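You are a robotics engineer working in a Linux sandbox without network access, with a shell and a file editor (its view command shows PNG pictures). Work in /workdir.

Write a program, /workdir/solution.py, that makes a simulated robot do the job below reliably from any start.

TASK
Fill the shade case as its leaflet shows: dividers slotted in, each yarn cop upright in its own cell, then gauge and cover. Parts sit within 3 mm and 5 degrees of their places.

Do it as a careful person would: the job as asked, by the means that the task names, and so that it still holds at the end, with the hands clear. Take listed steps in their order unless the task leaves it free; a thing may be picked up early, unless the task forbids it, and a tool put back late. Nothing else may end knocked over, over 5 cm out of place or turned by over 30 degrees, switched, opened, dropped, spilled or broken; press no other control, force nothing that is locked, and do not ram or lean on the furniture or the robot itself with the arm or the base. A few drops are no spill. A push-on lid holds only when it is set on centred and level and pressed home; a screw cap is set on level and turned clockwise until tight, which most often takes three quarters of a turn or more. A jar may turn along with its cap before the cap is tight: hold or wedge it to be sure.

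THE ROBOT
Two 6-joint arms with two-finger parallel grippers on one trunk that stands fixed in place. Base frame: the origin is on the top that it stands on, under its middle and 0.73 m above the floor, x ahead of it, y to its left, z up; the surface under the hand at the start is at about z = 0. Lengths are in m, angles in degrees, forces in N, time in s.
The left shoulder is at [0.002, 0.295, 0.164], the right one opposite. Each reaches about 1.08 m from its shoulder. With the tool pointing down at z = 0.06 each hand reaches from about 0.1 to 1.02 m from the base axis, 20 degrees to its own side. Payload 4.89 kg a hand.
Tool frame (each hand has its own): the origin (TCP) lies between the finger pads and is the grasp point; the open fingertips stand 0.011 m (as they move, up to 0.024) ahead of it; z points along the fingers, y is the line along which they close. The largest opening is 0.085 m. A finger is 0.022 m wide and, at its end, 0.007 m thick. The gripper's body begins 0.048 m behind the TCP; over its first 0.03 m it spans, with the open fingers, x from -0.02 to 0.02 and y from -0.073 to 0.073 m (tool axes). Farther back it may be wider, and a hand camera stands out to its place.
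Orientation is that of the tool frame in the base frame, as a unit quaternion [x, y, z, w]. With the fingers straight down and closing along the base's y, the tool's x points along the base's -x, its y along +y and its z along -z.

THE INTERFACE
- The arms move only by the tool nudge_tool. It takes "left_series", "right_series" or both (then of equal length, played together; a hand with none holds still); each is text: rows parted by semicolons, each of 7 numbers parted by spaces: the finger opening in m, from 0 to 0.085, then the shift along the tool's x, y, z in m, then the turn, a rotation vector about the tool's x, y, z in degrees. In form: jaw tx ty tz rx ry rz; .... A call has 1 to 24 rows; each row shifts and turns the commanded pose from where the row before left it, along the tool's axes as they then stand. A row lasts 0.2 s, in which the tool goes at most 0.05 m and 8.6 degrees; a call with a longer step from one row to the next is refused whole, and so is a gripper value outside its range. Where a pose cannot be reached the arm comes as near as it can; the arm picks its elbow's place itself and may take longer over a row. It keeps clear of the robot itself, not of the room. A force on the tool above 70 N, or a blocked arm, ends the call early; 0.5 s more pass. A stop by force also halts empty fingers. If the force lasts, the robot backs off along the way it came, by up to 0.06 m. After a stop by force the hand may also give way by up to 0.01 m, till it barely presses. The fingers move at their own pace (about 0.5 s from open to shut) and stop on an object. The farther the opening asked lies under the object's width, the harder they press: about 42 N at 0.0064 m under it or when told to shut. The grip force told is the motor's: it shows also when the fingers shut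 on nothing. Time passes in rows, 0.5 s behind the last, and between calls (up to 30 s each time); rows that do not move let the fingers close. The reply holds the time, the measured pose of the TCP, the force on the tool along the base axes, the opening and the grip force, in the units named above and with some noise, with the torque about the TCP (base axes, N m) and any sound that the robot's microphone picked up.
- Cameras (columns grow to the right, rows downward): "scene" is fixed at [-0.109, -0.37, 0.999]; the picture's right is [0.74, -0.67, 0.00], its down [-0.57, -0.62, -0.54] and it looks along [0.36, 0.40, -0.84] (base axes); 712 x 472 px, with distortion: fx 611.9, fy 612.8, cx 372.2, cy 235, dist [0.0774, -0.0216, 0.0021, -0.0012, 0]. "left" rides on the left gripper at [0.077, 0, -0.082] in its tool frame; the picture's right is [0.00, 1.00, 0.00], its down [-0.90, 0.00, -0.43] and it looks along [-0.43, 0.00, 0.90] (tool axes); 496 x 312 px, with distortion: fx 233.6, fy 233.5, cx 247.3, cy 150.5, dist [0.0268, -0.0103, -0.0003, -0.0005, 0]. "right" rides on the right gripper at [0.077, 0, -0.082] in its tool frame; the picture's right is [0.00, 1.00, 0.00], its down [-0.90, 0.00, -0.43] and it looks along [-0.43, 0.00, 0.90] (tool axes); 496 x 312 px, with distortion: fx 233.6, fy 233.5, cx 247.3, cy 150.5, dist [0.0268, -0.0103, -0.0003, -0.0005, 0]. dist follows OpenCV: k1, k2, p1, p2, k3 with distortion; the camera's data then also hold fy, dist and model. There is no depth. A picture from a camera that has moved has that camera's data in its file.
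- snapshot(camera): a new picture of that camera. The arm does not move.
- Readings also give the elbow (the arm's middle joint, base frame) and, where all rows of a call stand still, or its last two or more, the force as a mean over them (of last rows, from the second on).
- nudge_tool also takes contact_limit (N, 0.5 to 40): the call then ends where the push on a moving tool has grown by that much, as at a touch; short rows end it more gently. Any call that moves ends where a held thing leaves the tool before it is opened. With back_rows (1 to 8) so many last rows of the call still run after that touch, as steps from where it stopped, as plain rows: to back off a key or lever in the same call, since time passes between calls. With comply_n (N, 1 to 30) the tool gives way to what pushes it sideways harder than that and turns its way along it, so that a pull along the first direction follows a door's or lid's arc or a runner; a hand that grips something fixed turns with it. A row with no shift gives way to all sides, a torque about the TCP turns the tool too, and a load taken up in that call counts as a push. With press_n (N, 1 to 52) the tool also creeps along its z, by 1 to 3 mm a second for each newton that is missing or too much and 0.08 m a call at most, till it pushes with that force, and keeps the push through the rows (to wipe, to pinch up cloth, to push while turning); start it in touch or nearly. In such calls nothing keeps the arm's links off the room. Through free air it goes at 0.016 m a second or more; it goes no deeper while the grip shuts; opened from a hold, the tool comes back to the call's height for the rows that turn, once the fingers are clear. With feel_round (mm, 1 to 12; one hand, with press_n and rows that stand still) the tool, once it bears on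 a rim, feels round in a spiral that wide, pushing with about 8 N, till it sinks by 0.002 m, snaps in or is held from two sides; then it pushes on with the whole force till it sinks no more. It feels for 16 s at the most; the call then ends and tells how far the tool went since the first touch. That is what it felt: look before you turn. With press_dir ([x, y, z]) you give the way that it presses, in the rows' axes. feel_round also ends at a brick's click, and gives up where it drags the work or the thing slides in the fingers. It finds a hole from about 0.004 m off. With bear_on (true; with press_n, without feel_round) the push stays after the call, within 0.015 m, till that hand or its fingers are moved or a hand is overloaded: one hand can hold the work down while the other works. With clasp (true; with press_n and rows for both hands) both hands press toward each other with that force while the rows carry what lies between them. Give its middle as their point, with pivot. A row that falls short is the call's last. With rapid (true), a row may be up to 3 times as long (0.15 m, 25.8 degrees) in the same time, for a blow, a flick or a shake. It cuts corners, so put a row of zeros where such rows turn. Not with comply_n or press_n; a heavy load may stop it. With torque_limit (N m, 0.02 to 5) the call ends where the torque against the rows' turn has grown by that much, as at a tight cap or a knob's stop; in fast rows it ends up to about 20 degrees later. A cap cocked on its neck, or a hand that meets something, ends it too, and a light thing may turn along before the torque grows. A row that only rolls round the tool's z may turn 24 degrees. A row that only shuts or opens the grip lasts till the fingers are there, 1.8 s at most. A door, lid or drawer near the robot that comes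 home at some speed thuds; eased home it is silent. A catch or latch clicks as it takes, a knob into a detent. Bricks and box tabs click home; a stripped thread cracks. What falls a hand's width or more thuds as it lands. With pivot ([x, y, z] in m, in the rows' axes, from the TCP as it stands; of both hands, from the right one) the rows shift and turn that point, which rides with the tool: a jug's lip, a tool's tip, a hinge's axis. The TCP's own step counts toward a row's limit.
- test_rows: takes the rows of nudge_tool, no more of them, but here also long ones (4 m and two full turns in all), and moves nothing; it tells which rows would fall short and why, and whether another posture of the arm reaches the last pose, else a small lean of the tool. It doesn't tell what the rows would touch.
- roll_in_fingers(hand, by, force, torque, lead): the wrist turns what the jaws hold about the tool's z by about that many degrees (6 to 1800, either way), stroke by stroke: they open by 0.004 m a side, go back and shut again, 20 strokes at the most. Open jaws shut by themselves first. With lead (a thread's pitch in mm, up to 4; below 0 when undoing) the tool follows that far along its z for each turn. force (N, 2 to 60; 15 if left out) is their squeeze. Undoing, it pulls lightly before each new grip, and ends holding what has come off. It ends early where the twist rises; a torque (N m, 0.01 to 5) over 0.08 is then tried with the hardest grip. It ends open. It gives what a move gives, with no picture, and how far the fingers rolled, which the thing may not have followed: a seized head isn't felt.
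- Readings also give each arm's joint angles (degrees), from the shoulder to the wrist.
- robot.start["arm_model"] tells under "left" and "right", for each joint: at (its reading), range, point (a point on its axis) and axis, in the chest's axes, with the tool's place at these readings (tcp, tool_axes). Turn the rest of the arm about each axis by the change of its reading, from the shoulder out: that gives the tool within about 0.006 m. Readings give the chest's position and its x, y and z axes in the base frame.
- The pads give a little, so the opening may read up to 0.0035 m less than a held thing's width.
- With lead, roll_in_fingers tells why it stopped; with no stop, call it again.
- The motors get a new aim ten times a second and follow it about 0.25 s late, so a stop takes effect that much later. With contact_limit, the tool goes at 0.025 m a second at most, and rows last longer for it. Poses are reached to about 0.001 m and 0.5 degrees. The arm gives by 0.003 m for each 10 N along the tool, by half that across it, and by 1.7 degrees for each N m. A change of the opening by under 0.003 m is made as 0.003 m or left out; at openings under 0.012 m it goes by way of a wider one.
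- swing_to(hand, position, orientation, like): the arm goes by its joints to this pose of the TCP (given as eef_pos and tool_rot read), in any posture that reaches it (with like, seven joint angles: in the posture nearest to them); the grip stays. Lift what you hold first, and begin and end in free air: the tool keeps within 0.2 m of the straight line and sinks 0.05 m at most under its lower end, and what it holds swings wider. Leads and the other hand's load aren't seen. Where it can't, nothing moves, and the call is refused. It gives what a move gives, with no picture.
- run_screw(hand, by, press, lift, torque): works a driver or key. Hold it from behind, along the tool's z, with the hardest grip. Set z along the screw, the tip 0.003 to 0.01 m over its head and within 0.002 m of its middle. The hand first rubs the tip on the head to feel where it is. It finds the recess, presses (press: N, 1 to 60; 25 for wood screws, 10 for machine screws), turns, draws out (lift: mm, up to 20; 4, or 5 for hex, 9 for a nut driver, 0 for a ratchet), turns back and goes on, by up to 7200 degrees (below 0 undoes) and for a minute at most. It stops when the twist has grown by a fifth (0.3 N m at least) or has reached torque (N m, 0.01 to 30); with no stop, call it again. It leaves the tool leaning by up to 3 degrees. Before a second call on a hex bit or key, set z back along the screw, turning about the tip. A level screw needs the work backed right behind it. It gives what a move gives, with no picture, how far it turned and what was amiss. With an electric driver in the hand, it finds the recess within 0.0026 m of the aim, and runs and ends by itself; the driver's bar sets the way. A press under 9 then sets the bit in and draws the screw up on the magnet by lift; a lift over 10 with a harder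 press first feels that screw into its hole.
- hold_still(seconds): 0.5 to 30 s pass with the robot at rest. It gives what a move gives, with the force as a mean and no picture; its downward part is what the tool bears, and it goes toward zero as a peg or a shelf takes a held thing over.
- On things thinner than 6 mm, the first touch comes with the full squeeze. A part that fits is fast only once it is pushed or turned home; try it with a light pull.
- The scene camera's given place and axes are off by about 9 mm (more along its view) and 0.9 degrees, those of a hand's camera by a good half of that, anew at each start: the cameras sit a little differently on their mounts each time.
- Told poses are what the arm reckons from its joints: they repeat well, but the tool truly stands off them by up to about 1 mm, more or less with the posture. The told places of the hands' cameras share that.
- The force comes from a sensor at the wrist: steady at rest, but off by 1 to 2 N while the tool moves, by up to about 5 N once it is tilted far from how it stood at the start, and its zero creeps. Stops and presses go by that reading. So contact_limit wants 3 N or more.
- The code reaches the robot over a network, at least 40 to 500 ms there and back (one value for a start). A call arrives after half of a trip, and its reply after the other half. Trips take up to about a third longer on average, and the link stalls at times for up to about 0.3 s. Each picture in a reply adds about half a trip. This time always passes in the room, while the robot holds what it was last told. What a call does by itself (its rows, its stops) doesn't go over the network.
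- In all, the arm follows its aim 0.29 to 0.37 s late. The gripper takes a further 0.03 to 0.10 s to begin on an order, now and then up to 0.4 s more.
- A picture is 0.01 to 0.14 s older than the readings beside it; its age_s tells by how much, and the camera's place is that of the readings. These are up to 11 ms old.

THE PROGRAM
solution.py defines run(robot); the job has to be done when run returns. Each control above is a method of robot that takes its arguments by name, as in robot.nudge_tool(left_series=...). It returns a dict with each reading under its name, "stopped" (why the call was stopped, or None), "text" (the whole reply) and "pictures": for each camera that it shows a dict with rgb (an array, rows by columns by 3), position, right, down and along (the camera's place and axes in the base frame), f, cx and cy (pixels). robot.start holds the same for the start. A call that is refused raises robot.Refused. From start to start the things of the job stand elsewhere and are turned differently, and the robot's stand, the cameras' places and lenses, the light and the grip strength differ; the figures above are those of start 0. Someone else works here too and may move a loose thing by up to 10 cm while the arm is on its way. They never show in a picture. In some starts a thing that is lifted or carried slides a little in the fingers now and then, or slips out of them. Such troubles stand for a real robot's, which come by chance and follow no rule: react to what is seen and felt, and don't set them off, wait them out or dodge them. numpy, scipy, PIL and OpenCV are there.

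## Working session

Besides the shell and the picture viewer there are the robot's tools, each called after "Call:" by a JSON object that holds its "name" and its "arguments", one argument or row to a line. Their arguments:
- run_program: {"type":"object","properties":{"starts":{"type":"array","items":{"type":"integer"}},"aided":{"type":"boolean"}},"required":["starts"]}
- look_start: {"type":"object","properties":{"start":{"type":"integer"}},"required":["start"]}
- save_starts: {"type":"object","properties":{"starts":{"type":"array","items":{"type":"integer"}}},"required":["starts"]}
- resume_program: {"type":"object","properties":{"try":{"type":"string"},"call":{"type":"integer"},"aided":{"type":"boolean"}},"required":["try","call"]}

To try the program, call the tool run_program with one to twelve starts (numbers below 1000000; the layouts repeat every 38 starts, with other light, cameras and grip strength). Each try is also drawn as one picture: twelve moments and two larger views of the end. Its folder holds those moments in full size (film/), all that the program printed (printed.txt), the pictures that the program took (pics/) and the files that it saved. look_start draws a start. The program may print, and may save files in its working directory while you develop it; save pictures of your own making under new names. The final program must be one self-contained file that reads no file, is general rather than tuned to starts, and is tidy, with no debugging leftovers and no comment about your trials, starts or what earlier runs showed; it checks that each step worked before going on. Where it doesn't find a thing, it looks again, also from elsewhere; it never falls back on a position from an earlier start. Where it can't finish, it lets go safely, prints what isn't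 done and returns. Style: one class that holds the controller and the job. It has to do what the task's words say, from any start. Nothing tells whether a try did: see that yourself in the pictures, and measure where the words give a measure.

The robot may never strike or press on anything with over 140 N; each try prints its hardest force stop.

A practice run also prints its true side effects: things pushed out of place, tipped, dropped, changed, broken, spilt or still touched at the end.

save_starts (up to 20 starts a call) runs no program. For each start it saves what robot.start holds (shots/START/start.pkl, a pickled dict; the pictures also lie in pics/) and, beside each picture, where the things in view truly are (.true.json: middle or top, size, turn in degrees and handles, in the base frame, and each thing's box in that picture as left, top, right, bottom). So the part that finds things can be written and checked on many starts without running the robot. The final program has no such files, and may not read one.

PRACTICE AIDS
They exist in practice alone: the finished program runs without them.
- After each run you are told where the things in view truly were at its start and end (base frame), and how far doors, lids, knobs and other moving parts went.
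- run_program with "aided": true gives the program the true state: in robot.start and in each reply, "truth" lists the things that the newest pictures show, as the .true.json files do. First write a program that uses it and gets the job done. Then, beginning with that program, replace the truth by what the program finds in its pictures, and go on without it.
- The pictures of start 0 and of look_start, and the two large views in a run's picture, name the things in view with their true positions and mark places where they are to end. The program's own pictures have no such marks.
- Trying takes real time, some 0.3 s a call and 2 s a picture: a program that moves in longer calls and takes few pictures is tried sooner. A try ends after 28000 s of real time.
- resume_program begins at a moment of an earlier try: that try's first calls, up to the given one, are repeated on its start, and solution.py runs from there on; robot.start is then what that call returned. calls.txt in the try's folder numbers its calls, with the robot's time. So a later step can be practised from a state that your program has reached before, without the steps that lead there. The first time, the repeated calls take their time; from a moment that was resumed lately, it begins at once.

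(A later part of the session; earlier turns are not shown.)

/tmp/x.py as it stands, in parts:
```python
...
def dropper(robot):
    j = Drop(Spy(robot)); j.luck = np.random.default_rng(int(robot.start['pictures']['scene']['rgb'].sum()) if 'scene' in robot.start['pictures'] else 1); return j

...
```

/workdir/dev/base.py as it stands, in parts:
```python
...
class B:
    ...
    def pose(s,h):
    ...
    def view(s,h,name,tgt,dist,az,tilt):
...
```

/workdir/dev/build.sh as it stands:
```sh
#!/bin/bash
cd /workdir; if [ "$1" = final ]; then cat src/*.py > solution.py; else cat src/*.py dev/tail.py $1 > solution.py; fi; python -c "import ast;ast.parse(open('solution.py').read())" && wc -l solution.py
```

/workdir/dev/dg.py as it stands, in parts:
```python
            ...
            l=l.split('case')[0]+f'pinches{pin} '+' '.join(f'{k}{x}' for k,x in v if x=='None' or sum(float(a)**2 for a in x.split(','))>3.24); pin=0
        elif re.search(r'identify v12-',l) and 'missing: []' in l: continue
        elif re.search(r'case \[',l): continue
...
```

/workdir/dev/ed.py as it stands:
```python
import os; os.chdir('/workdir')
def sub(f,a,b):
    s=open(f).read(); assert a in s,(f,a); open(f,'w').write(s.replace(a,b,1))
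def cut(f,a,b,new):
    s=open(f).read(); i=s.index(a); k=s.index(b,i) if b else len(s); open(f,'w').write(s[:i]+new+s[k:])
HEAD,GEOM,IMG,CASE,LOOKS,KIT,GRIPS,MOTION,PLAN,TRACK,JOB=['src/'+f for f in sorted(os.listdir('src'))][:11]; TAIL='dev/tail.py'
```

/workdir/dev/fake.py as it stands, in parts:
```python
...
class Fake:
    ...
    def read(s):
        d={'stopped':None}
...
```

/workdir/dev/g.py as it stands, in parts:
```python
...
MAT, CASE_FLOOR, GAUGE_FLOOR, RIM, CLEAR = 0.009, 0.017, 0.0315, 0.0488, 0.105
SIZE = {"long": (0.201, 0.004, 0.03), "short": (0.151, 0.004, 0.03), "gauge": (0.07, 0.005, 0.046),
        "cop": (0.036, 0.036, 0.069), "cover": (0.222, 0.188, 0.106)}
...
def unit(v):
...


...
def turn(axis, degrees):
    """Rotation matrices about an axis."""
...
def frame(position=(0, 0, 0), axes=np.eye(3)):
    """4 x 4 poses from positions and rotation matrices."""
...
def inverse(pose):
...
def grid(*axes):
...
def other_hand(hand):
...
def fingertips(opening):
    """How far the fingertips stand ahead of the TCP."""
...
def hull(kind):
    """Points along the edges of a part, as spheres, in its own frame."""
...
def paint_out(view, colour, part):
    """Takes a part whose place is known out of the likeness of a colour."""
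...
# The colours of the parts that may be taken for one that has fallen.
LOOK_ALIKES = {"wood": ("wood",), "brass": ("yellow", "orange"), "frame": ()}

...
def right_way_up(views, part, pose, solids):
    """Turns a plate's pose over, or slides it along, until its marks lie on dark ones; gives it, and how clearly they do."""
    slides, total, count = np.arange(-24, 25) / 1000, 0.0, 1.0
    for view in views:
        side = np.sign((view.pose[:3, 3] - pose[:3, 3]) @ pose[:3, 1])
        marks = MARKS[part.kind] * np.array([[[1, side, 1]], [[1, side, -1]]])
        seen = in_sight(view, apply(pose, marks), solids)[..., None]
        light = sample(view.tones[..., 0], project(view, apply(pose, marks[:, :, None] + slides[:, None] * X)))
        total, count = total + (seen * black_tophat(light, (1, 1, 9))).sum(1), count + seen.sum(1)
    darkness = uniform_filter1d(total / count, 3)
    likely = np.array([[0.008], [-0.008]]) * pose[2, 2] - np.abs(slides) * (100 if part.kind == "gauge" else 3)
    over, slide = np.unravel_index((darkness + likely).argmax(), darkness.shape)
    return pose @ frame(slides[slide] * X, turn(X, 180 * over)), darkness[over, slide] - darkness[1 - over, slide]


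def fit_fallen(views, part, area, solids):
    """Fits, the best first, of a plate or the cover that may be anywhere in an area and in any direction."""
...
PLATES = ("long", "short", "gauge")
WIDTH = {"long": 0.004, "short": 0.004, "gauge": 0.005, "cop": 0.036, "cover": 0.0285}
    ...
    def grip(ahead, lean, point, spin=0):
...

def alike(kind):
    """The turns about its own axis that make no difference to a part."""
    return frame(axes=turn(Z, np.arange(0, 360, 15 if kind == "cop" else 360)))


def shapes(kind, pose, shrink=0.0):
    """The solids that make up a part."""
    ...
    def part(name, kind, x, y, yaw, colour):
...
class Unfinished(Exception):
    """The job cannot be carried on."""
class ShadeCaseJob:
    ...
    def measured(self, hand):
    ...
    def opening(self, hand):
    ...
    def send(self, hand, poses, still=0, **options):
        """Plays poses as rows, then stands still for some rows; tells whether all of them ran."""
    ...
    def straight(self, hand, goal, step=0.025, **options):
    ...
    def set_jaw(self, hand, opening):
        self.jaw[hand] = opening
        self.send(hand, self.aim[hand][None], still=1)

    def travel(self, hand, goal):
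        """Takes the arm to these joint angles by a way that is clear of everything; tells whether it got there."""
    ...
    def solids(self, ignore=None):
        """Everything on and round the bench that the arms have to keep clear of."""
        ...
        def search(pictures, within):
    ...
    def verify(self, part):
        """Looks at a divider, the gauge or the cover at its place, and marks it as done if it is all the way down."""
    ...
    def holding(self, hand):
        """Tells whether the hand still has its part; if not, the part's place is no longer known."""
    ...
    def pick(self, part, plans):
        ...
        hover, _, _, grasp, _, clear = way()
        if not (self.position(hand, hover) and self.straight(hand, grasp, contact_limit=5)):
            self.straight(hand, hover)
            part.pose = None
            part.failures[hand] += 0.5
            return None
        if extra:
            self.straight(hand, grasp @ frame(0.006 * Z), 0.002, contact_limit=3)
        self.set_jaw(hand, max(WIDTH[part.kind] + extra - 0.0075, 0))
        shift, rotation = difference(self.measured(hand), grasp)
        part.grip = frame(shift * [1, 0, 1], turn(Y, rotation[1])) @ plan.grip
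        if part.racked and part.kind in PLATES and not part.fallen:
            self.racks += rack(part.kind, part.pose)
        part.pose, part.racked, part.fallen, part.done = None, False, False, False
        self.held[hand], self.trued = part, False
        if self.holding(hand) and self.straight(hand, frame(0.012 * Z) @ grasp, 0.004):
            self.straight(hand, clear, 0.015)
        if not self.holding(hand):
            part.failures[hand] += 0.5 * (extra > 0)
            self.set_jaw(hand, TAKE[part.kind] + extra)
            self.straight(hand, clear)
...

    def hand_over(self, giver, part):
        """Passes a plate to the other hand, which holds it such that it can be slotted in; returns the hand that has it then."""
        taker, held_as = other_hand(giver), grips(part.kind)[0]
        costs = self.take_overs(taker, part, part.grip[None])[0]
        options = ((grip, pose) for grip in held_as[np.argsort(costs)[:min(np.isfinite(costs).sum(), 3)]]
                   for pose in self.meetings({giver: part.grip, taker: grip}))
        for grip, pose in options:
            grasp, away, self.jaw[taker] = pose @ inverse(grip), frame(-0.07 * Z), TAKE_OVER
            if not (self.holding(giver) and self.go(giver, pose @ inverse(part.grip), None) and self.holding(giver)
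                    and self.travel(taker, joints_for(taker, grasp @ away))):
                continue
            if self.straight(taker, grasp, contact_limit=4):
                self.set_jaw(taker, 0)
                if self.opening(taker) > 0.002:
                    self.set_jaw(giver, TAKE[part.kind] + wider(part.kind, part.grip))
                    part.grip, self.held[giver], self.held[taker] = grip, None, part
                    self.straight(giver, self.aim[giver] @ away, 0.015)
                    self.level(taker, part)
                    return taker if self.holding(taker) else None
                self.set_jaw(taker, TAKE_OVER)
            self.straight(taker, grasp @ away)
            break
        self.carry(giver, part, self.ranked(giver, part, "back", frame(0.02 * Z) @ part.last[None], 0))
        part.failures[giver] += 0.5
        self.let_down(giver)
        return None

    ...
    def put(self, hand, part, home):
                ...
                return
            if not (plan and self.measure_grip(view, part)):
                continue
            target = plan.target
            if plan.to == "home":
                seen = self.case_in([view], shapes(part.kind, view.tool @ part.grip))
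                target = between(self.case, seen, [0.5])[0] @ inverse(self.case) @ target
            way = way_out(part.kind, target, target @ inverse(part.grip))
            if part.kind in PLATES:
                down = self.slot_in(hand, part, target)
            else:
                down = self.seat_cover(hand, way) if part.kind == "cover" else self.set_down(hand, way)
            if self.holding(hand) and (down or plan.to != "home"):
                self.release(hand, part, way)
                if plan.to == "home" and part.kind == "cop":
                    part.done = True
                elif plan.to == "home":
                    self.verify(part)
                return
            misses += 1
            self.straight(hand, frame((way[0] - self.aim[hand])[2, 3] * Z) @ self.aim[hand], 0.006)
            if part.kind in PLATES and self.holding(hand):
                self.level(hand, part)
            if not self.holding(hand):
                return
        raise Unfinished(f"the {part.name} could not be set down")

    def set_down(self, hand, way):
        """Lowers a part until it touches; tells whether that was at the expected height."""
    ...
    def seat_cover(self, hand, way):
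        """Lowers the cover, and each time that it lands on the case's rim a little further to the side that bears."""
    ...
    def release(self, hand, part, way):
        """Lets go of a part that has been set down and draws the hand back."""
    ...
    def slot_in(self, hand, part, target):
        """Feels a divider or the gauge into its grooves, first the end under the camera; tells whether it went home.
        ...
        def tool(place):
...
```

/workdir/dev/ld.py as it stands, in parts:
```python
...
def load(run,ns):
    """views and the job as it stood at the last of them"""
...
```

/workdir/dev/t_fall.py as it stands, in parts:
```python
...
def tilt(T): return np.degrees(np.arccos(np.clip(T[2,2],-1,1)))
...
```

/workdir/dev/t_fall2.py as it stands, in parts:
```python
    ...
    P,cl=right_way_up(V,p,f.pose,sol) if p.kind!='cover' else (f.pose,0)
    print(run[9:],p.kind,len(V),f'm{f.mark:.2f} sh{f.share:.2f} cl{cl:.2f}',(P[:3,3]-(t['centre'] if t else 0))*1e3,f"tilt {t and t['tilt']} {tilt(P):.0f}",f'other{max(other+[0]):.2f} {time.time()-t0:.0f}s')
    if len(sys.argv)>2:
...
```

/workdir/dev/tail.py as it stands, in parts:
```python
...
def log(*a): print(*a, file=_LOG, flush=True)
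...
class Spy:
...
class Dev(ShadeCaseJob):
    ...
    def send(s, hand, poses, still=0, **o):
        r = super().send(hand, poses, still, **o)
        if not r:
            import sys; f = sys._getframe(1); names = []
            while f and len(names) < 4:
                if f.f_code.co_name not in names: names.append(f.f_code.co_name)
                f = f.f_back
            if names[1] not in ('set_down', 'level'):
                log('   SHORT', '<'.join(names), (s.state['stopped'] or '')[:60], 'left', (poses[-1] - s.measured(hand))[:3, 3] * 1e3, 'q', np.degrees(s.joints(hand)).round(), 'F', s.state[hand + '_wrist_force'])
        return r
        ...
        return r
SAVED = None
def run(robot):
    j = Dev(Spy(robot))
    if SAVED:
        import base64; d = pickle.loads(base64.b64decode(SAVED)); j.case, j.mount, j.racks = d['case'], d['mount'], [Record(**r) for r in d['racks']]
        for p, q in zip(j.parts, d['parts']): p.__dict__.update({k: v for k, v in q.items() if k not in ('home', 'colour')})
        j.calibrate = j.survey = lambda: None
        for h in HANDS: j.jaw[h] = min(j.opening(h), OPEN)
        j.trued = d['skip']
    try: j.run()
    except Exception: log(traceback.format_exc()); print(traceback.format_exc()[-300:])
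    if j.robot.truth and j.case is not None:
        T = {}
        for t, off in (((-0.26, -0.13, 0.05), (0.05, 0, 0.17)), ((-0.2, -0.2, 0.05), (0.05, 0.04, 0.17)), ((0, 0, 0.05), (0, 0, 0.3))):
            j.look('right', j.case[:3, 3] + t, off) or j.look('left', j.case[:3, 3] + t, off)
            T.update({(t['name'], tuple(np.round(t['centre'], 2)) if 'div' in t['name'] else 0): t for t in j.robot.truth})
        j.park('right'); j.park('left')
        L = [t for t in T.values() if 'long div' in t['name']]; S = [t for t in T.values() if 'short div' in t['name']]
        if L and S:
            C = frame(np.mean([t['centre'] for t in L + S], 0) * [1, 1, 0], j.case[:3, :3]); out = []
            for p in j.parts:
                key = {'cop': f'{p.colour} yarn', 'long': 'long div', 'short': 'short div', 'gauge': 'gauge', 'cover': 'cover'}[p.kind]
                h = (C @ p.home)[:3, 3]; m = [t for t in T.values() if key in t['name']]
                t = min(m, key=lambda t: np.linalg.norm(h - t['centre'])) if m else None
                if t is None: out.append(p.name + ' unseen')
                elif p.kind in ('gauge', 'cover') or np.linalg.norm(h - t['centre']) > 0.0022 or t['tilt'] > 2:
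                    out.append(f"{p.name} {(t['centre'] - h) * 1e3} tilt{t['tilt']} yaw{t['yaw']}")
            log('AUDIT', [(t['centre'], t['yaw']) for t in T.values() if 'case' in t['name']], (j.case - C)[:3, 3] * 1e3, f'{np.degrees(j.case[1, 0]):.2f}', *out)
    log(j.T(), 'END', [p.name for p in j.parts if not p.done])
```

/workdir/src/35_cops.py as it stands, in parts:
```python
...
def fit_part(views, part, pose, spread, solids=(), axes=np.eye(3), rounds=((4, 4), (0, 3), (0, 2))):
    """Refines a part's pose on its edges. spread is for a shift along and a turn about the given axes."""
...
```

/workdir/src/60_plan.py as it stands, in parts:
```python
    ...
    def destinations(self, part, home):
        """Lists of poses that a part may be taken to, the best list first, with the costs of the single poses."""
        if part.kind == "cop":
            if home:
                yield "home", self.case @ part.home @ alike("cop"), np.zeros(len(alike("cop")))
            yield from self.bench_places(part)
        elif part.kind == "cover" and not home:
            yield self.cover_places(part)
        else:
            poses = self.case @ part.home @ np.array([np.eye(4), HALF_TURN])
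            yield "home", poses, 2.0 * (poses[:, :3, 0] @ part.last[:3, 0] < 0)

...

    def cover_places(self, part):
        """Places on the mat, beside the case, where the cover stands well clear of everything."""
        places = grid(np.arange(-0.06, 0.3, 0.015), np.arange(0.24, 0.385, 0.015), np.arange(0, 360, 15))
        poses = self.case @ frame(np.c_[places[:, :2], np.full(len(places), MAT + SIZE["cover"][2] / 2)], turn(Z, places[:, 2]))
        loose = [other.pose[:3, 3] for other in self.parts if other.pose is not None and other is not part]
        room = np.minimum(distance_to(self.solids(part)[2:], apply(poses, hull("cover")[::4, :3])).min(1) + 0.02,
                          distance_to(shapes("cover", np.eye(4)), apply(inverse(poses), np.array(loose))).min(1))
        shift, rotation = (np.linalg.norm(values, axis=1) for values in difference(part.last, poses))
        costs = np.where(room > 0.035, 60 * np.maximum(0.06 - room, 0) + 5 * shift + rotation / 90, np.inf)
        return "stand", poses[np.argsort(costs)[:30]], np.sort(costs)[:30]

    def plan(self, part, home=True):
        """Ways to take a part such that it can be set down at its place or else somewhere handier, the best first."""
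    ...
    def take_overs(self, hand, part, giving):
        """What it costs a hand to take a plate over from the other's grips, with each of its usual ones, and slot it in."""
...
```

```bash
cd /workdir/dev; cat > /tmp/a.py <<'EOF'
from ld import *
for R,n in (('028_start0',48),('028_start0',50),('028_start2',48),('027_start40',31),('028_start22',54),('028_start31',38),('027_start38',87)):
    j,V=load(R,[n]); view=V[0]; part=[p for p in j.parts if p.name==view.held][0]
    spread=[0.002, 0.0005, 0.0003, 0.002, 0.002, 0.005]
    out=[]
    for x in np.arange(-0.06,0.061,0.006):
        slid=view.tool@frame((x,0,0))@part.grip
        f=fit_part([view], part, slid, spread, axes=view.tool[:3, :3], rounds=((6, 4), (0, 3), (0, 2)))
        out.append(f'{(inverse(view.tool)@f.pose-part.grip)[0,3]*1e3:.0f}:{f.share:.2f}/{f.tried}')
    print(R,n,part.name,part.grip[:3,3]*1e3,*out)
EOF
./pd /tmp/a.py; sed -n '/^def part_edges/,/^def fit_part/p' ../src/35_cops.py; grep -A6 'grip v48' ../runs/028_start2/log.txt | cut -c1-150 | head -3;  grep  'slot' ../runs/028_start2/log.txt
```

```text
028_start0 48 left short divider [ 0.   0.  25.6] -60:0.50/14 -54:0.56/16 -51:0.78/18 -42:0.55/20 -36:0.55/22 -30:0.50/24 -23:0.58/26 -19:0.54/28 -12:0.37/30 -6:0.34/32 0:0.29/34 6:0.34/38 13:0.31/39 18:0.20/35 24:0.18/33 30:0.23/31 36:0.00/30 42:0.00/26 48:0.00/26 54:0.00/29 60:0.00/26
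028_start0 50 left short divider [ 0.   0.  25.4] -60:0.50/16 -54:0.56/18 -48:0.50/20 -42:0.45/22 -38:0.61/23 -30:0.42/26 -23:0.57/28 -19:0.54/28 -12:0.34/32 -6:0.33/33 -0:0.29/35 6:0.36/36 14:0.34/41 18:0.17/36 24:0.00/33 30:0.00/31 36:0.00/30 42:0.00/26 48:0.00/26 54:0.00/26 60:0.00/26
028_start2 48 left short divider [-47.6   0.   25.8] -60:0.00/13 -54:0.00/11 -48:0.00/12 -42:0.00/12 -36:0.00/13 -30:0.00/13 -24:0.00/13 -18:0.00/13 -11:0.00/17 -6:0.00/16 0:0.44/18 5:0.43/21 10:0.57/23 18:0.33/24 24:0.31/26 31:0.47/30 38:0.45/33 42:0.38/32 48:0.26/34 54:0.24/34 60:0.29/34
027_start40 31 middle short divider [-47.9   0.   25.3] -60:0.00/8 -54:0.00/8 -48:0.00/8 -42:0.00/8 -36:0.00/8 -30:0.00/10 -24:0.00/11 -18:0.00/11 -12:0.00/12 -7:0.00/14 -0:0.62/16 8:0.53/19 12:0.70/20 18:0.50/22 24:0.39/23 28:0.58/26 36:0.54/28 42:0.50/30 46:0.47/32 54:0.32/34 60:0.24/38
028_start22 54 right short divider [ 0.   0.  24.9] -60:0.57/14 -54:0.62/16 -48:0.63/19 -42:0.62/21 -36:0.59/22 -30:0.58/24 -24:0.58/26 -18:0.61/28 -12:0.60/30 -6:0.59/32 1:0.68/34 8:0.84/37 12:0.62/40 18:0.52/42 24:0.55/38 31:0.58/36 36:0.59/32 42:0.56/32 48:0.58/31 54:0.55/31 60:0.59/29
028_start31 38 front long divider [-25.3   0.   24.9] -60:0.00/11 -52:0.86/14 -49:0.69/16 -43:0.53/17 -36:0.45/22 -30:0.59/27 -24:0.63/27 -18:0.52/27 -10:0.63/30 -6:0.73/33 -0:0.72/32 4:0.74/34 10:0.70/40 18:0.66/38 25:0.65/37 30:0.60/35 36:0.67/36 44:0.69/36 49:0.69/36 52:0.71/35 59:0.69/39
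027_start38 87 gauge [ 1.   0.  35.2] -60:0.00/21 -54:0.00/22 -48:0.15/26 -42:0.19/26 -36:0.00/19 -29:0.10/21 -24:0.29/28 -18:0.39/28 -10:0.43/21 -5:0.65/26 -2:0.72/29 6:0.42/26 13:0.60/25 18:0.48/25 24:0.54/26 31:0.62/32 36:0.69/35 42:0.77/43 50:0.73/49 54:0.78/49 61:0.80/41
def part_edges(view, pose, part, solids):
    """The edges of a part that stand out in this view; of a cop among the others in the case, only its tip does."""
    if part.kind == "cop":
        (yarn, round_yarn), (tip, round_tip) = outline(view, pose, YARN, solids), outline(view, pose, TIP, solids, 16)
        bare = (inside(view, pose, TIP, yarn) < -1.5) & (yarn[:, 2] > -0.027)
        eye = apply(inverse(pose), view.pose[None, :3, 3])
        backed = (inside(view, pose, YARN, tip) > 1.5) & (eye[0, 2] > 0.035)
        foot, out = (values[dot(FOOT[1], unit(eye - FOOT[0])) > 0.15] for values in FOOT)
        into_wood = contrast(view, YARNS[part.colour], TIP_TONES)
        edges = [(-into_wood, 0.06, tip[backed], round_tip[backed]),
                 (contrast(view, YARNS[part.colour], 0), 0.06, yarn[bare], round_yarn[bare]),
                 (into_wood, 0.06, *seen_edges(view, pose, foot, np.cross(Z, out), -Z, solids))]
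        return edges[:1] if part.done else edges
    if part.kind == "gauge":
        points, normals = outline(view, pose, corners_of(SIZE["gauge"]), solids, 80)
        bare = (points[:, 2] > -0.008) | part.fallen
        return [(view.tones @ np.float32([0.4, -1, 1]), 0.03, points[bare], normals[bare])]
    if part.fallen and part.kind != "cover":
        axes = max(turn(X, np.arange(0, 360, 90)), key=lambda axes: (pose[:3, :3] @ axes)[2, 2])
        upper_face = [values @ axes.T for values in along_lines(rectangle(*np.abs(SIZE[part.kind] @ axes) / 2, 24))]
        return [(view.light, 0.02, *seen_edges(view, pose, *upper_face, solids)),
                (woodiness(view), 0.02, *outline(view, pose, corners_of(SIZE[part.kind]), solids, 40))]
    edges = seen_edges(view, pose, *TOP_EDGES[part.kind], solids)
    if part.kind == "cover":
        return [(view.tones[..., 2], 0.03, *edges), (view.tones[..., 1], 0.02, *outline(view, pose, KNOB, solids))]
    return [(view.light, 0.02, *edges)]


def fit_part(views, part, pose, spread, solids=(), axes=np.eye(3), rounds=((4, 4), (0, 3), (0, 2))):
   grip v48 True sh0.44/18 [0. 0. 0.] 0.0 err[-0.1  0.8 -1. ] tilt0/0
      . [-6.  0.  0.  0. 12.] is [-5.9  0.5  0.7 -0.6 12.1] load [ 0.5 -0.9 -0.1 -0.   0.7]
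      . [-6.  -0.1  0.  -1.3 10.7] is [-6.   0.4  0.6 -1.7 11. ] load [ 0.6 -0.4 -0.  -0.3  0.9]
   slot True calls 34 [-0.3 -0.3 -0.9]
   slot True calls 36 [-0.2 -1.  -0.9]
   slot True calls 33 [-1.2  0.5 -0.8]
   slot True calls 35 [-0.7  0.6 -0.4]
   slot True calls 36 [-0.3  0.2 -0.3]
```

```bash
cd /workdir/dev; cat t_fall.py; sed -n '/^def woodiness/,/^def part_edges/p' ../src/35_cops.py
```

```text
from smp import *
import g
def cases(pat,key):
    for run,name,ns in samples(pat):
        if not re.search(key,name): continue
        j,V=load(run,ns); p=[q for q in j.parts if q.name==name][0]
        for q in j.parts:
            if q.pose is not None and q.pose[2,3]<-0.1: q.pose=None; q.dummy=True
        k={'long':'long div','short':'short div'}.get(p.kind,p.kind)
        T=[t for v in V for t in v.truth if k in t['name'] and not any(q.pose is not None and q.kind==p.kind and np.linalg.norm(q.pose[:3,3]-t['centre'])<.004 for q in j.parts)]
        T=sorted(T,key=lambda t:np.linalg.norm(np.subtract(t['centre'],p.last[:3,3])))
        yield run,j,V,p,(T[0] if T else None)
def box(v,pose,kind,col=(255,0,255),im=None):
    im=v.rgb.copy() if im is None else im
    c=grid(*np.outer(SIZE[kind],[-.5,.5])); px=project(v,apply(pose,c))
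    for a in range(8):
        for b in range(a):
            if (c[a]!=c[b]).sum()==1: cv2.line(im,tuple(int(round(x*16)) for x in px[a]),tuple(int(round(x*16)) for x in px[b]),(0,255,0) if min(c[a,2],c[b,2])>0 else col,1,cv2.LINE_AA,4)
    return im
def tilt(T): return np.degrees(np.arccos(np.clip(T[2,2],-1,1)))
def paint(view,colour,parts):
    for p in parts:
        c=grid(*np.outer(np.add(SIZE[p.kind],0.004),[-.5,.5]))
        cv2.fillConvexPoly(likeness(view,colour),cv2.convexHull(project(view,apply(p.pose,c)).astype('i4')),0)
def starts(views,part,area):
    L=SIZE[part.kind][0]/2
    def pattern(x,y): return (x<L)*(1.0*(y<0.008)-((y>0.03)&(y<0.04)))
    out=[]
    for h in (0.015,0.04,0.065):
        plan=from_above(views,lambda v:likeness(v,part.colour),h,area,0.004)
        plan.values*=np.minimum(sum(in_sight(v,plan.points) for v in views)/np.float32(3),1)
        out+=best_matches(plan,pattern,L+0.02,np.arange(-90,90,6),2,L)
    return sorted(out,key=lambda m:-m[0])
def climb2(rate, starts, spread, count, scales=(1,.7,.5,.35,.25,.17,.12)):
    random, best = np.random.default_rng(0), starts
    for scale in scales:
        trials = np.r_[best, best[np.arange(count) % len(best)] + random.normal(0, scale, (count, len(spread))) * spread]
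        marks = rate(trials)
        best = trials[np.argsort(-marks)[:4]]
    return marks.max(), best[0]
def anyhow(views,part,start,solids):
    def poses(r): return start@frame(r[:,:3],turn(Z,r[:,3])@turn(Y,r[:,4])@turn(X,r[:,5]))
    def rate(r): return scores(views,part,poses(r),solids)[0]
    s,row=climb2(rate,grid([0],[0],[0],[0],[-12,0,12],np.arange(-60,91,30)),(0.012,0.004,0.008,3,4,15),100)
    return s,poses(row[None])[0]
def sil(views,part,pose,solids,chan,least):
    middle=frame(pose[:3,3]); C=grid(*np.outer(SIZE[part.kind],[-.5,.5]))
    def place(values,view): return middle@nudged(values[:6])@inverse(middle)@pose,view.pose
    def edges(view,at): return [(chan(view),least,*outline(view,at,C,solids,90))]
    values,met,tried=fit_edges(views,edges,place,[0.004]*3+[0.15]*3,((4,4),(0,3),(0,2)))
    return Record(pose=place(values,views[0])[0],share=met/max(tried,1),tried=tried)
def upper_face(kind,pose):
    axes=max(turn(X,np.arange(0,360,90)),key=lambda a:(pose[:3,:3]@a)[2,2])
    return [v@axes.T for v in along_lines(rectangle(*np.abs(SIZE[kind]@axes)/2,24))]
def sil2(views,part,pose,solids,chan,least,face=True):
    middle=frame(pose[:3,3]); C=grid(*np.outer(SIZE[part.kind],[-.5,.5]))
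    def place(values,view): return middle@nudged(values[:6])@inverse(middle)@pose,view.pose
    def edges(view,at): return [(chan(view),least,*outline(view,at,C,solids,40 if face else 80))]+[(view.light,0.02,*seen_edges(view,at,*upper_face(part.kind,at),solids))]*face
    values,met,tried=fit_edges(views,edges,place,[0.004]*3+[0.15]*3,((4,4),(0,3),(0,2)))
    return Record(pose=place(values,views[0])[0],share=met/max(tried,1),tried=tried)
def anyhow2(views,part,start,solids,roll):
    def poses(r): return start@frame(r[:,:3],turn(Z,r[:,3])@turn(Y,r[:,4])@turn(X,r[:,5]))
    def rate(r): return scores(views,part,poses(r),solids)[0]
    s,row=climb2(rate,grid([-.03,0,.03],[0],[0],[0],[-12,0,12],[roll]),(0.015,0.004,0.008,3,4,8),60,(1,.8,.6,.4,.25,.15))
    return s,poses(row[None])[0]
MARKS={'long':grid([-.05,0,.05],[.002],[.006,.01,.0145]),'short':grid([-.025,.025],[.002],[-.006,-.01,-.0145])}
def marks(views,part,pose,solids):
    vals=[]
    for v in views:
        P=MARKS[part.kind]*[1,np.sign((v.pose[:3,3]-pose[:3,3])@pose[:3,1]),1]
        P=P[in_sight(v,apply(pose,P),solids)]
        L=sample(v.tones[...,0],project(v,apply(pose,P[:,None]+np.outer([-.008,-.0015,0,.0015,.008],X))))
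        vals+=list(L[:,::4].min(1)-L[:,1:4].min(1))
    return np.mean(vals+[0])
def woodiness(view):
    """An image in which the dividers' wood stands over the mat, the case and the table."""
    light, red, yellow = np.moveaxis(cv2.GaussianBlur(view.tones, (0, 0), 0.7), -1, 0)
    return yellow - 1.35 * red + 0.25 * np.maximum(light - 0.05, 0) + 0.1 * np.minimum(light + 0.7, 0)


def likeness(view, colour):
    """For each pixel, how likely it shows yarn of that colour, a divider's wood, brass, or the cover's frame."""
    if not hasattr(view, "likeness"):
        smooth, chances = cv2.GaussianBlur(view.tones, (0, 0), 0.7), {}
        for name, tone in {**YARNS, **BACKGROUNDS}.items():
            light, red, yellow = np.moveaxis(smooth - np.float32(tone), -1, 0)
            width = float(0.04 + 0.2 * np.hypot(tone[1], tone[2]))
            misfit = np.maximum(light / 0.25, -light / 0.45) ** 2 + (red ** 2 + yellow ** 2) / width ** 2
            chances[name] = (1 + misfit / 8) ** -5 / width
        total = sum(chances.values()) + 0.01
        pale = (chances["white"] + chances["grey"]) * np.where(view.rgb[..., 0] > 250, np.float32(0.4), np.float32(1))
        view.likeness = {name: chance / total for name, chance in {**chances, "white": pale, "grey": pale}.items()}
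        light, red, yellow = np.moveaxis(smooth, -1, 0)
        brass = np.clip(5 * (yellow - red + 0.3 * np.maximum(light, 0)) - 1, 0, 1) * (red > -0.3)
        bright = np.maximum(brass, np.float32(0.6) * (view.rgb[..., :2].min(-1) > 251))
        view.likeness.update(wood=np.clip(20 * narrow(np.maximum(woodiness(view), 0), 49) - 0.6, 0, 1) * (1 - brass),
                             brass=bright - narrow(cv2.morphologyEx(bright, cv2.MORPH_CLOSE, np.ones((3, 3))), 7),
                             frame=np.minimum(3 * cv2.GaussianBlur(narrow(brass, 11), (0, 0), 3), 1))
    return view.likeness[colour]


def paint_out(view, colour, part):
    """Takes a part whose place is known out of the likeness of a colour."""
    pixels = project(view, apply(part.pose, corners_of(np.add(SIZE[part.kind], 0.004))))
    cv2.fillConvexPoly(likeness(view, colour), cv2.convexHull(pixels.astype(np.int32)), 0)


def lightness(views, pose):
    """How light a cop's yarn is against the bench round it."""
    levels, (_, points, normals) = [], SKINS["cop"][0]
    for view in views:
        skin = apply(pose, points)
        skin = skin[(dot(normals @ pose[:3, :3].T, unit(view.pose[:3, 3] - skin)) > 0.3) & in_sight(view, skin)]
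        bench = pose[:3, 3] * [1, 1, 0] + turn(Z, np.arange(0, 360, 15)) @ (0.04 * X) + MAT * Z
        bench = bench[in_sight(view, bench)]
        if len(skin) > 8 and len(bench) > 8:
            levels.append(np.percentile(sample(view.tones, project(view, skin))[:, 0], 80)
                          - np.percentile(sample(view.tones, project(view, bench))[:, 0], 70))
    return np.median(levels) if levels else np.nan


def scores(views, part, poses, solids=()):
    """How well the colours bear out a part at each pose (0 to 1), and how many pictures' worth of it is in sight."""
    total = worth = np.zeros(len(poses))
    for view in views:
        if not in_sight(view, poses[:, :3, 3]).any():
            continue
        eye, score = unit(apply(inverse(poses), view.pose[None, :3, 3])[:, 0]), 0.0
        for sign, points, normals in SKINS[part.kind][::-1]:
            facing = eye @ normals.T
            weights = np.maximum(0.35 - np.abs(facing) if sign == -1 else facing - 0.1, 0)
            spots = apply(poses, points)[weights > 0]
            values, seen = np.zeros(weights.shape), weights.copy()
            values[weights > 0] = sample(likeness(view, part.colour), project(view, spots))
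            seen[weights > 0] *= in_sight(view, spots, solids)
            score = score + sign * dot(values, seen) / (seen.sum(1) + 1e-9)
        share = seen.sum(1) / (weights.sum(1) + 1e-9)
        total, worth = total + share * score, worth + share
    return total / (worth + 0.3), worth


def contrast(view, first, second):
    """An image that falls by 1 from where the picture has the first tones to where it has the second."""
    change = np.subtract(first, second)
    direction = change * (0.25, 1, 1)
    return view.tones @ np.float32(direction / (direction @ change))


def part_edges(view, pose, part, solids):
```

```bash
cd /workdir/dev; cat > /tmp/e.py <<'EOF'
from ed import *
sub(KIT,"slides, total, count = np.arange(-24, 25) / 1000, 0.0, 1.0","slides, total, count = np.arange(-65, 66) / 1000, 0.0, 1.0")
sub(KIT,'"wood": ("wood",), "brass"','"wood": ("wood", "white"), "brass"')
EOF
./pd /tmp/e.py; cat > t_fall3.py <<'EOF'
from t_fall import *
for f in sorted(glob.glob(f'/workdir/runs/{sys.argv[1]}/log.txt')):
    run=f.split('/')[3]; seen=set()
    for l in open(f):
        m=re.search(r'FALLEN v(\d+)-(\d+) (.*?) \[',l)
        if not m or int(m.group(2))-int(m.group(1))<6 or (m.group(3) in seen and run=='028_start24'): continue
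        seen.add(m.group(3)); b=int(m.group(2)); j,V=load(run,range(b-5,b+1)); p=[q for q in j.parts if q.name==m.group(3)][0]
        k={'long':'long div','short':'short div'}.get(p.kind,p.kind)
        T=[t for v in V for t in v.truth if k in t['name'] and not any(q.pose is not None and q.kind==p.kind and np.linalg.norm(q.pose[:3,3]-t['centre'])<.004 for q in j.parts)]
        if not T: continue
        t=T[0]; sol=j.solids()[2:]
        for q in j.parts:
            if q.pose is not None and q.colour in LOOK_ALIKES[p.colour]:
                for v in V: paint_out(v,p.colour,q)
        F=fit_fallen(V,p,np.repeat(t['centre'][:2],2)+np.multiply([-1,1,-1,1],SIZE[p.kind][0]/2+.07),sol)[0]
        P,cl=right_way_up(V,p,F.pose,sol); out=[]
        for s in (-.05,.05):
            Q,c=right_way_up(V,p,P@frame(s*X),sol); out.append(f'{np.linalg.norm((Q-P)[:3,3])*1e3:.0f}')
        print(run,p.kind,f'm{F.mark:.2f} c{cl:.2f}',(F.pose[:3,3]-t['centre'])*1e3,(P[:3,3]-t['centre'])*1e3,t['tilt'],f'{tilt(P):.0f}',out)
EOF
./build.sh; python t_fall3.py '028_*' > /tmp/o1.txt 2>&1 & python t_fall2.py div > /tmp/o2.txt 2>&1; wait; cat /tmp/o1.txt; cut -c1-100 /tmp/o2.txt
```

```text
2102 solution.py
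028_start0 long m0.49 c0.21 [-0.9  1.5  2.5] [-0.9  1.5  2.5] 19 19 ['51', '49']
028_start0 short m0.48 c1.26 [-0.5 -0.8  0.5] [-0.5 -0.8  0.5] 90 90 ['0', '0']
028_start19 long m0.65 c1.02 [-0.5 -0.4 -1.4] [-0.5 -0.4 -1.4] 109 103 ['0', '0']
028_start19 short m0.37 c0.31 [-0.3  1.1 -0.5] [-0.3  1.1 -0.5] 1 4 ['0', '50']
028_start2 long m0.61 c0.75 [ 0.2 -0.7 -0.6] [ 0.2 -0.7 -0.6] 91 91 ['0', '50']
028_start2 long m0.37 c0.50 [ 7.6  3.5 -0.3] [ 0.3  0.1 -0.8] 12 12 ['0', '50']
028_start2 short m0.66 c0.16 [ 0.4 -0.3 -0.5] [ 0.4 -0.3 -0.5] 0 2 ['50', '50']
028_start22 long m0.65 c0.18 [-0.3  0.7 -0.9] [-0.4  1.7 -0.7] 13 14 ['50', '50']
028_start22 short m0.34 c1.31 [ 0.4 -0.  -0.3] [ 0.4 -0.  -0.3] 90 90 ['0', '0']
028_start24 long m0.65 c1.00 [-0.3 -0.1 -0.5] [-0.3 -0.1 -0.5] 91 90 ['0', '0']
028_start24 short m0.58 c0.94 [ 0.2  0.7 -0.8] [ 0.2  0.7 -0.8] 60 66 ['0', '0']
028_start31 long m0.60 c0.24 [-0.1 -1.4 -1.5] [-0.1 -1.4 -1.5] 15 15 ['50', '50']
028_start31 short m0.41 c0.28 [-0.   1.5 -1.8] [-0.   1.5 -1.8] 1 3 ['51', '50']
0 long 6 m0.57 sh0.70 cl1.08 [-0.1  0.4 -0.9] tilt 91 91 other0.15 9s
2 long 6 m0.59 sh0.75 cl0.61 [-0.1 -0.4 -0.2] tilt 90 91 other0.00 6s
5 long 6 m0.51 sh0.81 cl0.15 [ 0.3  0.1 -0.7] tilt 0 2 other0.32 6s
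6 long 6 m0.48 sh0.80 cl0.19 [-1.1 -0.7 -1.1] tilt 0 1 other0.25 6s
9 long 6 m0.49 sh0.79 cl0.19 [ 1.8 -0.9 -1.8] tilt 0 3 other0.25 6s
12 long 6 m0.37 sh0.74 cl0.13 [ 1.4 -0.8 -1. ] tilt 13 15 other0.14 5s
14 long 6 m0.36 sh0.71 cl0.17 [ 1.  -0.9 -0.4] tilt 15 15 other0.13 7s
18 long 6 m0.33 sh0.66 cl0.19 [ 0.6  0.1 -1. ] tilt 2 3 other0.10 4s
20 long 6 m0.49 sh0.78 cl0.15 [-0.9 -0.6 -0.9] tilt 15 15 other0.14 7s
22 long 6 m0.66 sh0.76 cl1.54 [ 0.2  1.  -0.7] tilt 91 90 other0.00 8s
25 long 6 m0.49 sh0.84 cl0.18 [ 1.2 -0.2 -0.4] tilt 2 3 other0.32 6s
30 long 6 m0.43 sh0.79 cl0.18 [ 0.  -0.6 -0. ] tilt 13 13 other0.13 6s
4 short 6 m0.62 sh0.87 cl0.17 [-0.6 -0.5 -0.2] tilt 0 1 other0.00 6s
19 short 6 m0.62 sh0.77 cl0.44 [-0.   0.  -1.4] tilt 61 67 other0.00 5s
21 short 6 m0.57 sh0.78 cl0.14 [ 0.   0.7 -0.4] tilt 0 0 other0.25 3s
23 short 6 m0.61 sh0.85 cl0.24 [-0.8 -1.  -0.7] tilt 0 3 other0.09 5s
24 short 6 m0.49 sh0.75 cl0.90 [ 0.1 -0.5 -0.3] tilt 90 89 other0.42 9s
26 short 6 m0.50 sh0.81 cl0.12 [ 0.8 -1.  -0.4] tilt 0 5 other0.30 5s
27 short 6 m0.58 sh0.86 cl0.19 [ 0.4 -0.7 -0.9] tilt 0 3 other0.00 5s
29 short 6 m0.63 sh0.88 cl0.19 [-0.6 -1.3 -0.3] tilt 0 2 other0.00 6s
31 short 6 m0.63 sh0.80 cl0.53 [ 0.1  1.  -3.2] tilt 58 65 other0.00 3s
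32 short 6 m0.48 sh0.80 cl0.52 [-0.4 -1.4 -3. ] tilt 61 46 other0.14 4s
```

```bash
cd /workdir/dev; cat > /tmp/e.py <<'EOF'
from ed import *
sub(GRIPS,'''def alike(kind):''','''def rolled_up(kind, held_as, tool):
    """What becomes of a grip on the edges of a leaning plate if the plate rolls up between the fingers."""
    axis = np.abs(held_as[1, :3]).argmax()
    slope, along, half = tool[2, :3] @ held_as[:3, axis], held_as[:3, 2 - axis], SIZE[kind][axis] / 2
    if abs(slope) < 0.2:
        return held_as
    upward, erect = np.sign(slope) * held_as[:3, axis], np.sign(along[0]) * np.cross(Y, along)
    roll = Rotation.align_vectors([erect, along], [upward, along])[0].as_matrix()
    return frame((held_as[:3, 3] - half * upward) * [1, 0, 1] + half * erect, roll @ held_as[:3, :3])


def alike(kind):''')
sub(JOB,'''        self.set_jaw(hand, max(WIDTH[part.kind] + extra - 0.0075, 0))
''','''        self.set_jaw(hand, 0 if part.kind in PLATES else WIDTH[part.kind] - 0.0075)
''')
sub(JOB,'''        if part.racked and part.kind in PLATES and not part.fallen:
''','''        if extra and self.opening(hand) < 0.008:
            part.grip = rolled_up(part.kind, part.grip, grasp)
            part.last = self.measured(hand) @ part.grip
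        if part.racked and part.kind in PLATES and not part.fallen:
''')
sub(MOTION,'''        self.send(hand, self.aim[hand][None], still=1)

    def travel''','''        if not self.send(hand, self.aim[hand][None], still=1):
            self.send(hand, self.aim[hand][None], still=3)

    def travel''')
sub(PLAN,'''        elif part.kind == "cover" and not home:
            yield self.cover_places(part)''','''        elif not home:
            yield self.spare_places(part)''')
cut(PLAN,'    def cover_places','        loose = [other','''    def spare_places(self, part):
        """Places on the mat where the cover or a plate stands well clear of everything."""
        places = grid(np.arange(-0.06, 0.3, 0.02), np.arange(-0.38, 0.39, 0.02), np.arange(0, 360, 15))
        poses = self.case @ frame(np.c_[places[:, :2], np.full(len(places), MAT + SIZE[part.kind][2] / 2)], turn(Z, places[:, 2]))
''')
sub(PLAN,'hull("cover")[::4, :3]','hull(part.kind)[::4, :3]')
sub(PLAN,'shapes("cover", np.eye(4))','shapes(part.kind, np.eye(4))')
cut(JOB,'''            if part.kind in PLATES:
                down = self.slot_in''','            misses += 1','''            if plan.to != "home" or part.kind == "cop":
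                down = self.set_down(hand, way)
            else:
                down = self.seat_cover(hand, way) if part.kind == "cover" else self.slot_in(hand, part, target)
            if self.holding(hand) and (down or plan.to != "home"):
                self.release(hand, part, way)
                if part.kind == "cop":
                    part.done = plan.to == "home"
                elif plan.to == "home":
                    self.verify(part)
                elif part.kind in PLATES:
                    part.pose = None
                return
''')
EOF
./pd /tmp/e.py; cat ed.py; sed -n '/def spare_places/,/def plan(/p' ../src/60_plan.py; cat > /tmp/a.py <<'EOF'
from ld import *
import time
j,V=load('028_start24',[53]); p=[q for q in j.parts if q.name=='right short divider'][0]
for pl in j.plan(p)[:3]:
    tool=p.pose@inverse(pl.grip); g=rolled_up('short',pl.grip,tool); print(pl.hand,pl.cost,(tool@g).round(3),g.round(3),sep='\n')
    print(j.take_overs(other_hand(pl.hand),p,g[None]).min())
t=time.time(); r=j.spare_places(p); print(r[1][:3,:3,3],r[2][:3],time.time()-t)
t=time.time(); r=j.spare_places(j.parts[-1]); print(r[1][:3,:3,3],r[2][:3],time.time()-t)
EOF
./build.sh; ./pd /tmp/a.py
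```

```text
import os; os.chdir('/workdir')
def sub(f,a,b):
    s=open(f).read(); assert a in s,(f,a); open(f,'w').write(s.replace(a,b,1))
def cut(f,a,b,new):
    s=open(f).read(); i=s.index(a); k=s.index(b,i) if b else len(s); open(f,'w').write(s[:i]+new+s[k:])
HEAD,GEOM,IMG,CASE,LOOKS,KIT,GRIPS,MOTION,PLAN,TRACK,JOB=['src/'+f for f in sorted(os.listdir('src'))][:11]; TAIL='dev/tail.py'
    def spare_places(self, part):
        """Places on the mat where the cover or a plate stands well clear of everything."""
        places = grid(np.arange(-0.06, 0.3, 0.02), np.arange(-0.38, 0.39, 0.02), np.arange(0, 360, 15))
        poses = self.case @ frame(np.c_[places[:, :2], np.full(len(places), MAT + SIZE[part.kind][2] / 2)], turn(Z, places[:, 2]))
        loose = [other.pose[:3, 3] for other in self.parts if other.pose is not None and other is not part]
        room = np.minimum(distance_to(self.solids(part)[2:], apply(poses, hull(part.kind)[::4, :3])).min(1) + 0.02,
                          distance_to(shapes(part.kind, np.eye(4)), apply(inverse(poses), np.array(loose))).min(1))
        shift, rotation = (np.linalg.norm(values, axis=1) for values in difference(part.last, poses))
        costs = np.where(room > 0.035, 60 * np.maximum(0.06 - room, 0) + 5 * shift + rotation / 90, np.inf)
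        return "stand", poses[np.argsort(costs)[:30]], np.sort(costs)[:30]

    def plan(self, part, home=True):
2119 solution.py
left
12.338522472002708
[[ 1.   0.  -0.   0.4]
 [-0.   1.  -0.2 -0.2]
 [ 0.   0.2  1.   0. ]
 [ 0.   0.   0.   1. ]]
[[-0.9 -0.   0.3  0. ]
 [ 0.   1.   0.  -0. ]
 [-0.3  0.  -0.9  0. ]
 [ 0.   0.   0.   1. ]]
inf
left
12.427806352476168
[[ 1.   0.  -0.   0.4]
 [-0.   1.  -0.2 -0.2]
 [ 0.   0.2  1.   0. ]
 [ 0.   0.   0.   1. ]]
[[ 0.9  0.  -0.3 -0. ]
 [-0.  -1.  -0.   0. ]
 [-0.3  0.  -0.9  0. ]
 [ 0.   0.   0.   1. ]]
6.009152178854151
left
12.445004136949603
[[ 1.   0.  -0.   0.4]
 [-0.   1.  -0.2 -0.2]
 [ 0.   0.2  1.   0. ]
 [ 0.   0.   0.   1. ]]
[[-0.9 -0.   0.3  0. ]
 [ 0.   1.   0.  -0. ]
 [-0.3  0.  -0.9  0. ]
 [ 0.   0.   0.   1. ]]
inf
[[ 0.6 -0.3  0. ]
 [ 0.6 -0.3  0. ]
 [ 0.6 -0.3  0. ]] [1.5 1.6 1.6] 0.39893674850463867
[[0.5 0.4 0.1]
 [0.5 0.4 0.1]
 [0.5 0.3 0.1]] [0.5 0.6 0.6] 1.8742468357086182
```

```bash
cd /workdir/dev; cat > /tmp/e.py <<'EOF'
from ed import *
cut(GRIPS,'def rolled_up','def alike','')
cut(JOB,'''        if extra and self.opening(hand) < 0.008:''','        if part.racked and part.kind in PLATES','''        if extra and 0.001 < self.opening(hand) < 0.008:
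            self.stand_up(hand)
''')
sub(JOB,'''    def hand_over(''','''    def stand_up(self, hand):
        """Stands a leaning plate, which has rolled up between the fingers, on its edge."""
        tips = self.aim[hand] @ frame(fingertips(0) * Z)
        upright = turn(unit(np.cross(Z, tips[:3, 1])), np.degrees(np.arcsin(tips[2, 1]))) @ tips[:3, :3]
        above = frame(tips[:3, 3] + 0.003 * Z, upright) @ frame(-fingertips(0) * Z)
        self.straight(hand, above, 0.002)
        self.straight(hand, frame(-0.01 * Z) @ above, 0.002, contact_limit=3)

    def hand_over(''')
EOF
./pd /tmp/e.py; cat > /tmp/x4.py <<'EOF'
_adv = Dev.advance
def _advance(s, part):
    if part.kind == 'cop': raise Unfinished('test over')
    _adv(s, part)
Dev.advance = _advance
EOF
EXTRA=/tmp/x4.py python resume.py 028_start24 53; grep -n 'snapshot' ../runs/028_start24/calls.txt | sed -n '52,53p'
```

```text
2121 solution.py
held None call 328
325:325 667.9 s snapshot
328:328 683.1 s snapshot
```

Call:
{"name": "resume_program", "arguments": {
  "try": "028_start24",
  "call": 328,
  "aided": true
}}

```text
start 24: the program ran to its end; ended at 879 s after 93 calls; force stops 0; side effects: none; picture: runs/029_start24/film.png
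truly, at the start (base frame, m): long divider middle [0.225, 0.27, 0.026], turned -90.0 degrees; long divider middle [0.275, 0.27, 0.026], turned -90.0 degrees; short divider middle [0.42, -0.17, 0.026], turned 0.0 degrees; short divider middle [0.42, -0.21, 0.026], turned 0.0 degrees; short divider middle [0.42, -0.25, 0.026], turned 0.0 degrees; red yarn cop middle [0.37, -0.365, 0.044], turned 176.0 degrees; pink yarn cop middle [0.4, -0.489, 0.018], turned 0.0 degrees; orange yarn cop middle [0.194, -0.009, 0.044], turned 38.0 degrees; yellow yarn cop middle [0.505, -0.396, 0.044], turned -143.0 degrees; green yarn cop middle [0.203, -0.392, 0.044], turned 28.0 degrees; teal yarn cop middle [0.329, -0.496, 0.018], turned 0.0 degrees; blue yarn cop middle [0.191, -0.169, 0.044], turned -111.0 degrees; purple yarn cop middle [0.488, -0.319, 0.044], turned -176.0 degrees; white yarn cop middle [0.269, -0.187, 0.044], turned -115.0 degrees; grey yarn cop middle [0.525, -0.105, 0.044], turned -134.0 degrees; brown yarn cop middle [0.303, -0.322, 0.044], turned -96.0 degrees
truly, at the end (base frame, m): long divider middle [0.329, -0.01, 0.032], turned -90.0 degrees; long divider middle [0.379, -0.01, 0.032], turned -90.0 degrees; short divider middle [0.354, -0.01, 0.032], turned 0.0 degrees; short divider middle [0.354, -0.06, 0.032], turned 0.0 degrees; short divider middle [0.354, 0.041, 0.032], turned 0.0 degrees; red yarn cop middle [0.37, -0.365, 0.044], turned 176.0 degrees; pink yarn cop middle [0.4, -0.489, 0.018], turned 0.0 degrees; orange yarn cop middle [0.194, -0.009, 0.044], turned 38.0 degrees; yellow yarn cop middle [0.505, -0.396, 0.044], turned -143.0 degrees; green yarn cop middle [0.203, -0.392, 0.044], turned 28.0 degrees; teal yarn cop middle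 [0.329, -0.496, 0.018], turned 0.0 degrees; blue yarn cop middle [0.191, -0.169, 0.044], turned -111.0 degrees; purple yarn cop middle [0.488, -0.319, 0.044], turned -176.0 degrees; white yarn cop middle [0.269, -0.187, 0.044], turned -115.0 degrees; grey yarn cop middle [0.525, -0.105, 0.044], turned -134.0 degrees; brown yarn cop middle [0.303, -0.322, 0.044], turned -96.0 degrees
Stopped: test over.
Not done: red cop, pink cop, orange cop, yellow cop, green cop, teal cop, blue cop, purple cop, white cop, grey cop, brown cop, black cop, gauge, cover.
```

```bash
cd /workdir/dev; grep -v '^      \.' ../runs/029_start24/log.txt | cut -c1-150; cat > /tmp/x3.py <<'EOF'

def run(robot):
    j = dropper(robot)
    j.armed = ['gauge', 'cover']
    survey = j.survey
    def quick():
        survey()
        j.parts.sort(key=lambda p: {'gauge': 0, 'cover': 1}.get(p.kind, 2))
    adv = j.advance
    def advance(part):
        if part.kind not in ('gauge', 'cover'): raise Unfinished('test over')
        adv(part)
    def true_up(): j.trued = True
    j.advance, j.survey, j.true_up = advance, quick, true_up
    try: j.run()
    except Exception: log(traceback.format_exc()); print(traceback.format_exc()[-300:])
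    log(j.T(), 'END', [p.name for p in j.parts if not p.done and p.kind in ('gauge', 'cover')])
EOF
grep -c . ../runs/027_start38/calls.txt; for s in 38 40 41 42 43 45; do grep 'PLAN gauge' ../runs/027_start$s/log.txt | head -1 | cut -c1-90; done
```

```text
[0 0s] PLAN right short divider [ 418.2 -185.3   17.2] ['left pass w26 lean20 cost12.2'] cpu0.7
   confirm v1 right short divider True sh0.74/91 moved [-0.3 -0.2  0.1] err[-0.2  0.5 -0.7] tilt60/67
   SHORT straight<pick<advance<_advance stopped in row 3 (left hand): the force on the tool changed  left [-1.5  0.1 -3.7] q [45. 48. 65. 92. 82. 45.]
   SHORT straight<stand_up<pick<advance stopped in row 4 (left hand): the force on the tool changed  left [ 0.4  0.1 -7.6] q [ 43.  44.  73. 102.  77.
[10 702s] LOST right short divider w3.9 at [ 417.3 -184.7   17.4]
   pick None None
[19 721s] identify v2-4 cpu0 missing: ['right short divider']
[32 752s] FALLEN v2-10 right short divider ['m0.66', 'm0.69', 'c0.13'] [ 416.9 -185.4   24.2] err[-0.1 -0.4  0.2] tilt0/1 cpu12
[32 752s] PLAN right short divider [ 416.9 -185.4   24.2] ['right home lean0 cost0.6'] cpu0.3
   confirm v11 right short divider True sh0.72/96 moved [-0.3 -0.  -0.1] err[-0.4 -0.4  0.1] tilt0/1
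   pick right w3.9 lean-0
   grip v12 True sh0.80/30 [-0.1  0.1  0. ] 0.0 err[-0.6  0.1  0.8] tilt0/0
   slot True calls 36 [-1.   1.2 -0.5]
   verify v13 right short divider True sh1.00/56 [-1.3  1.5 -2. ] err[-0.1  1.2 -1.3] tilt0/0
AUDIT [] [ 1.3 -0.5  0.7] -0.12 red cop [ -34.2 -430.1   -7.5] tilt0 yaw176.0 pink cop [  -4.1 -504.1  -33.5] tilt90 yaw0.0 orange cop [-209.9   25.9 
[93 879s] END ['red cop', 'pink cop', 'orange cop', 'yellow cop', 'green cop', 'teal cop', 'blue cop', 'purple cop', 'white cop', 'grey cop', 'brown c
766
[639 1325s] PLAN gauge [329.2 390.8  32.5] ['right home lean0 cost0.7'] cpu0.3
[564 1070s] PLAN gauge [328.9 340.2  32.2] ['right home lean0 cost0.6'] cpu0.3
[636 1211s] PLAN gauge [328.  338.2  31.9] [] cpu0.0
[629 1221s] PLAN gauge [280.5 290.8  32.1] ['right home lean0 cost0.9'] cpu0.4
[601 1242s] PLAN gauge [280.2 289.4  32.2] ['right home lean0 cost1.2'] cpu0.4
[634 1231s] PLAN gauge [328.3 340.7  32.1] [] cpu0.1
```

```bash
cd /workdir/dev; python - <<'EOF'
s=open('tail.py').read()
s=s.replace("if names[1] not in ('set_down', 'level'):","if not {'set_down', 'level', 'stand_up', 'let_down'} & set(names[:3]):")
s=s.replace("    j = Dev(Spy(robot))\n","    j = MAKE(robot)\n").replace("SAVED = None\n","SAVED = None\nMAKE = lambda robot: Dev(Spy(robot))\n")
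open('tail.py','w').write(s)
s=open('dg.py').read()
s=s.replace("elif re.search(r'identify v12-',l) and 'missing: []' in l: continue","elif re.search(r'identify v1?\\d-',l) and 'missing: []' in l: continue\n        elif 'travel failed' in l or ('identify' in l and 'missing: []' not in l and 'cop' not in l): continue")
open('dg.py','w').write(s)
EOF
cat > /tmp/x3.py <<'EOF'

def MAKE(robot):
    j = dropper(robot); j.armed = ['gauge', 'cover']; return j
EOF
cat x_drop.py /tmp/x3.py > /tmp/x.py; ./build.sh /tmp/x.py
```

```text
2137 solution.py
```

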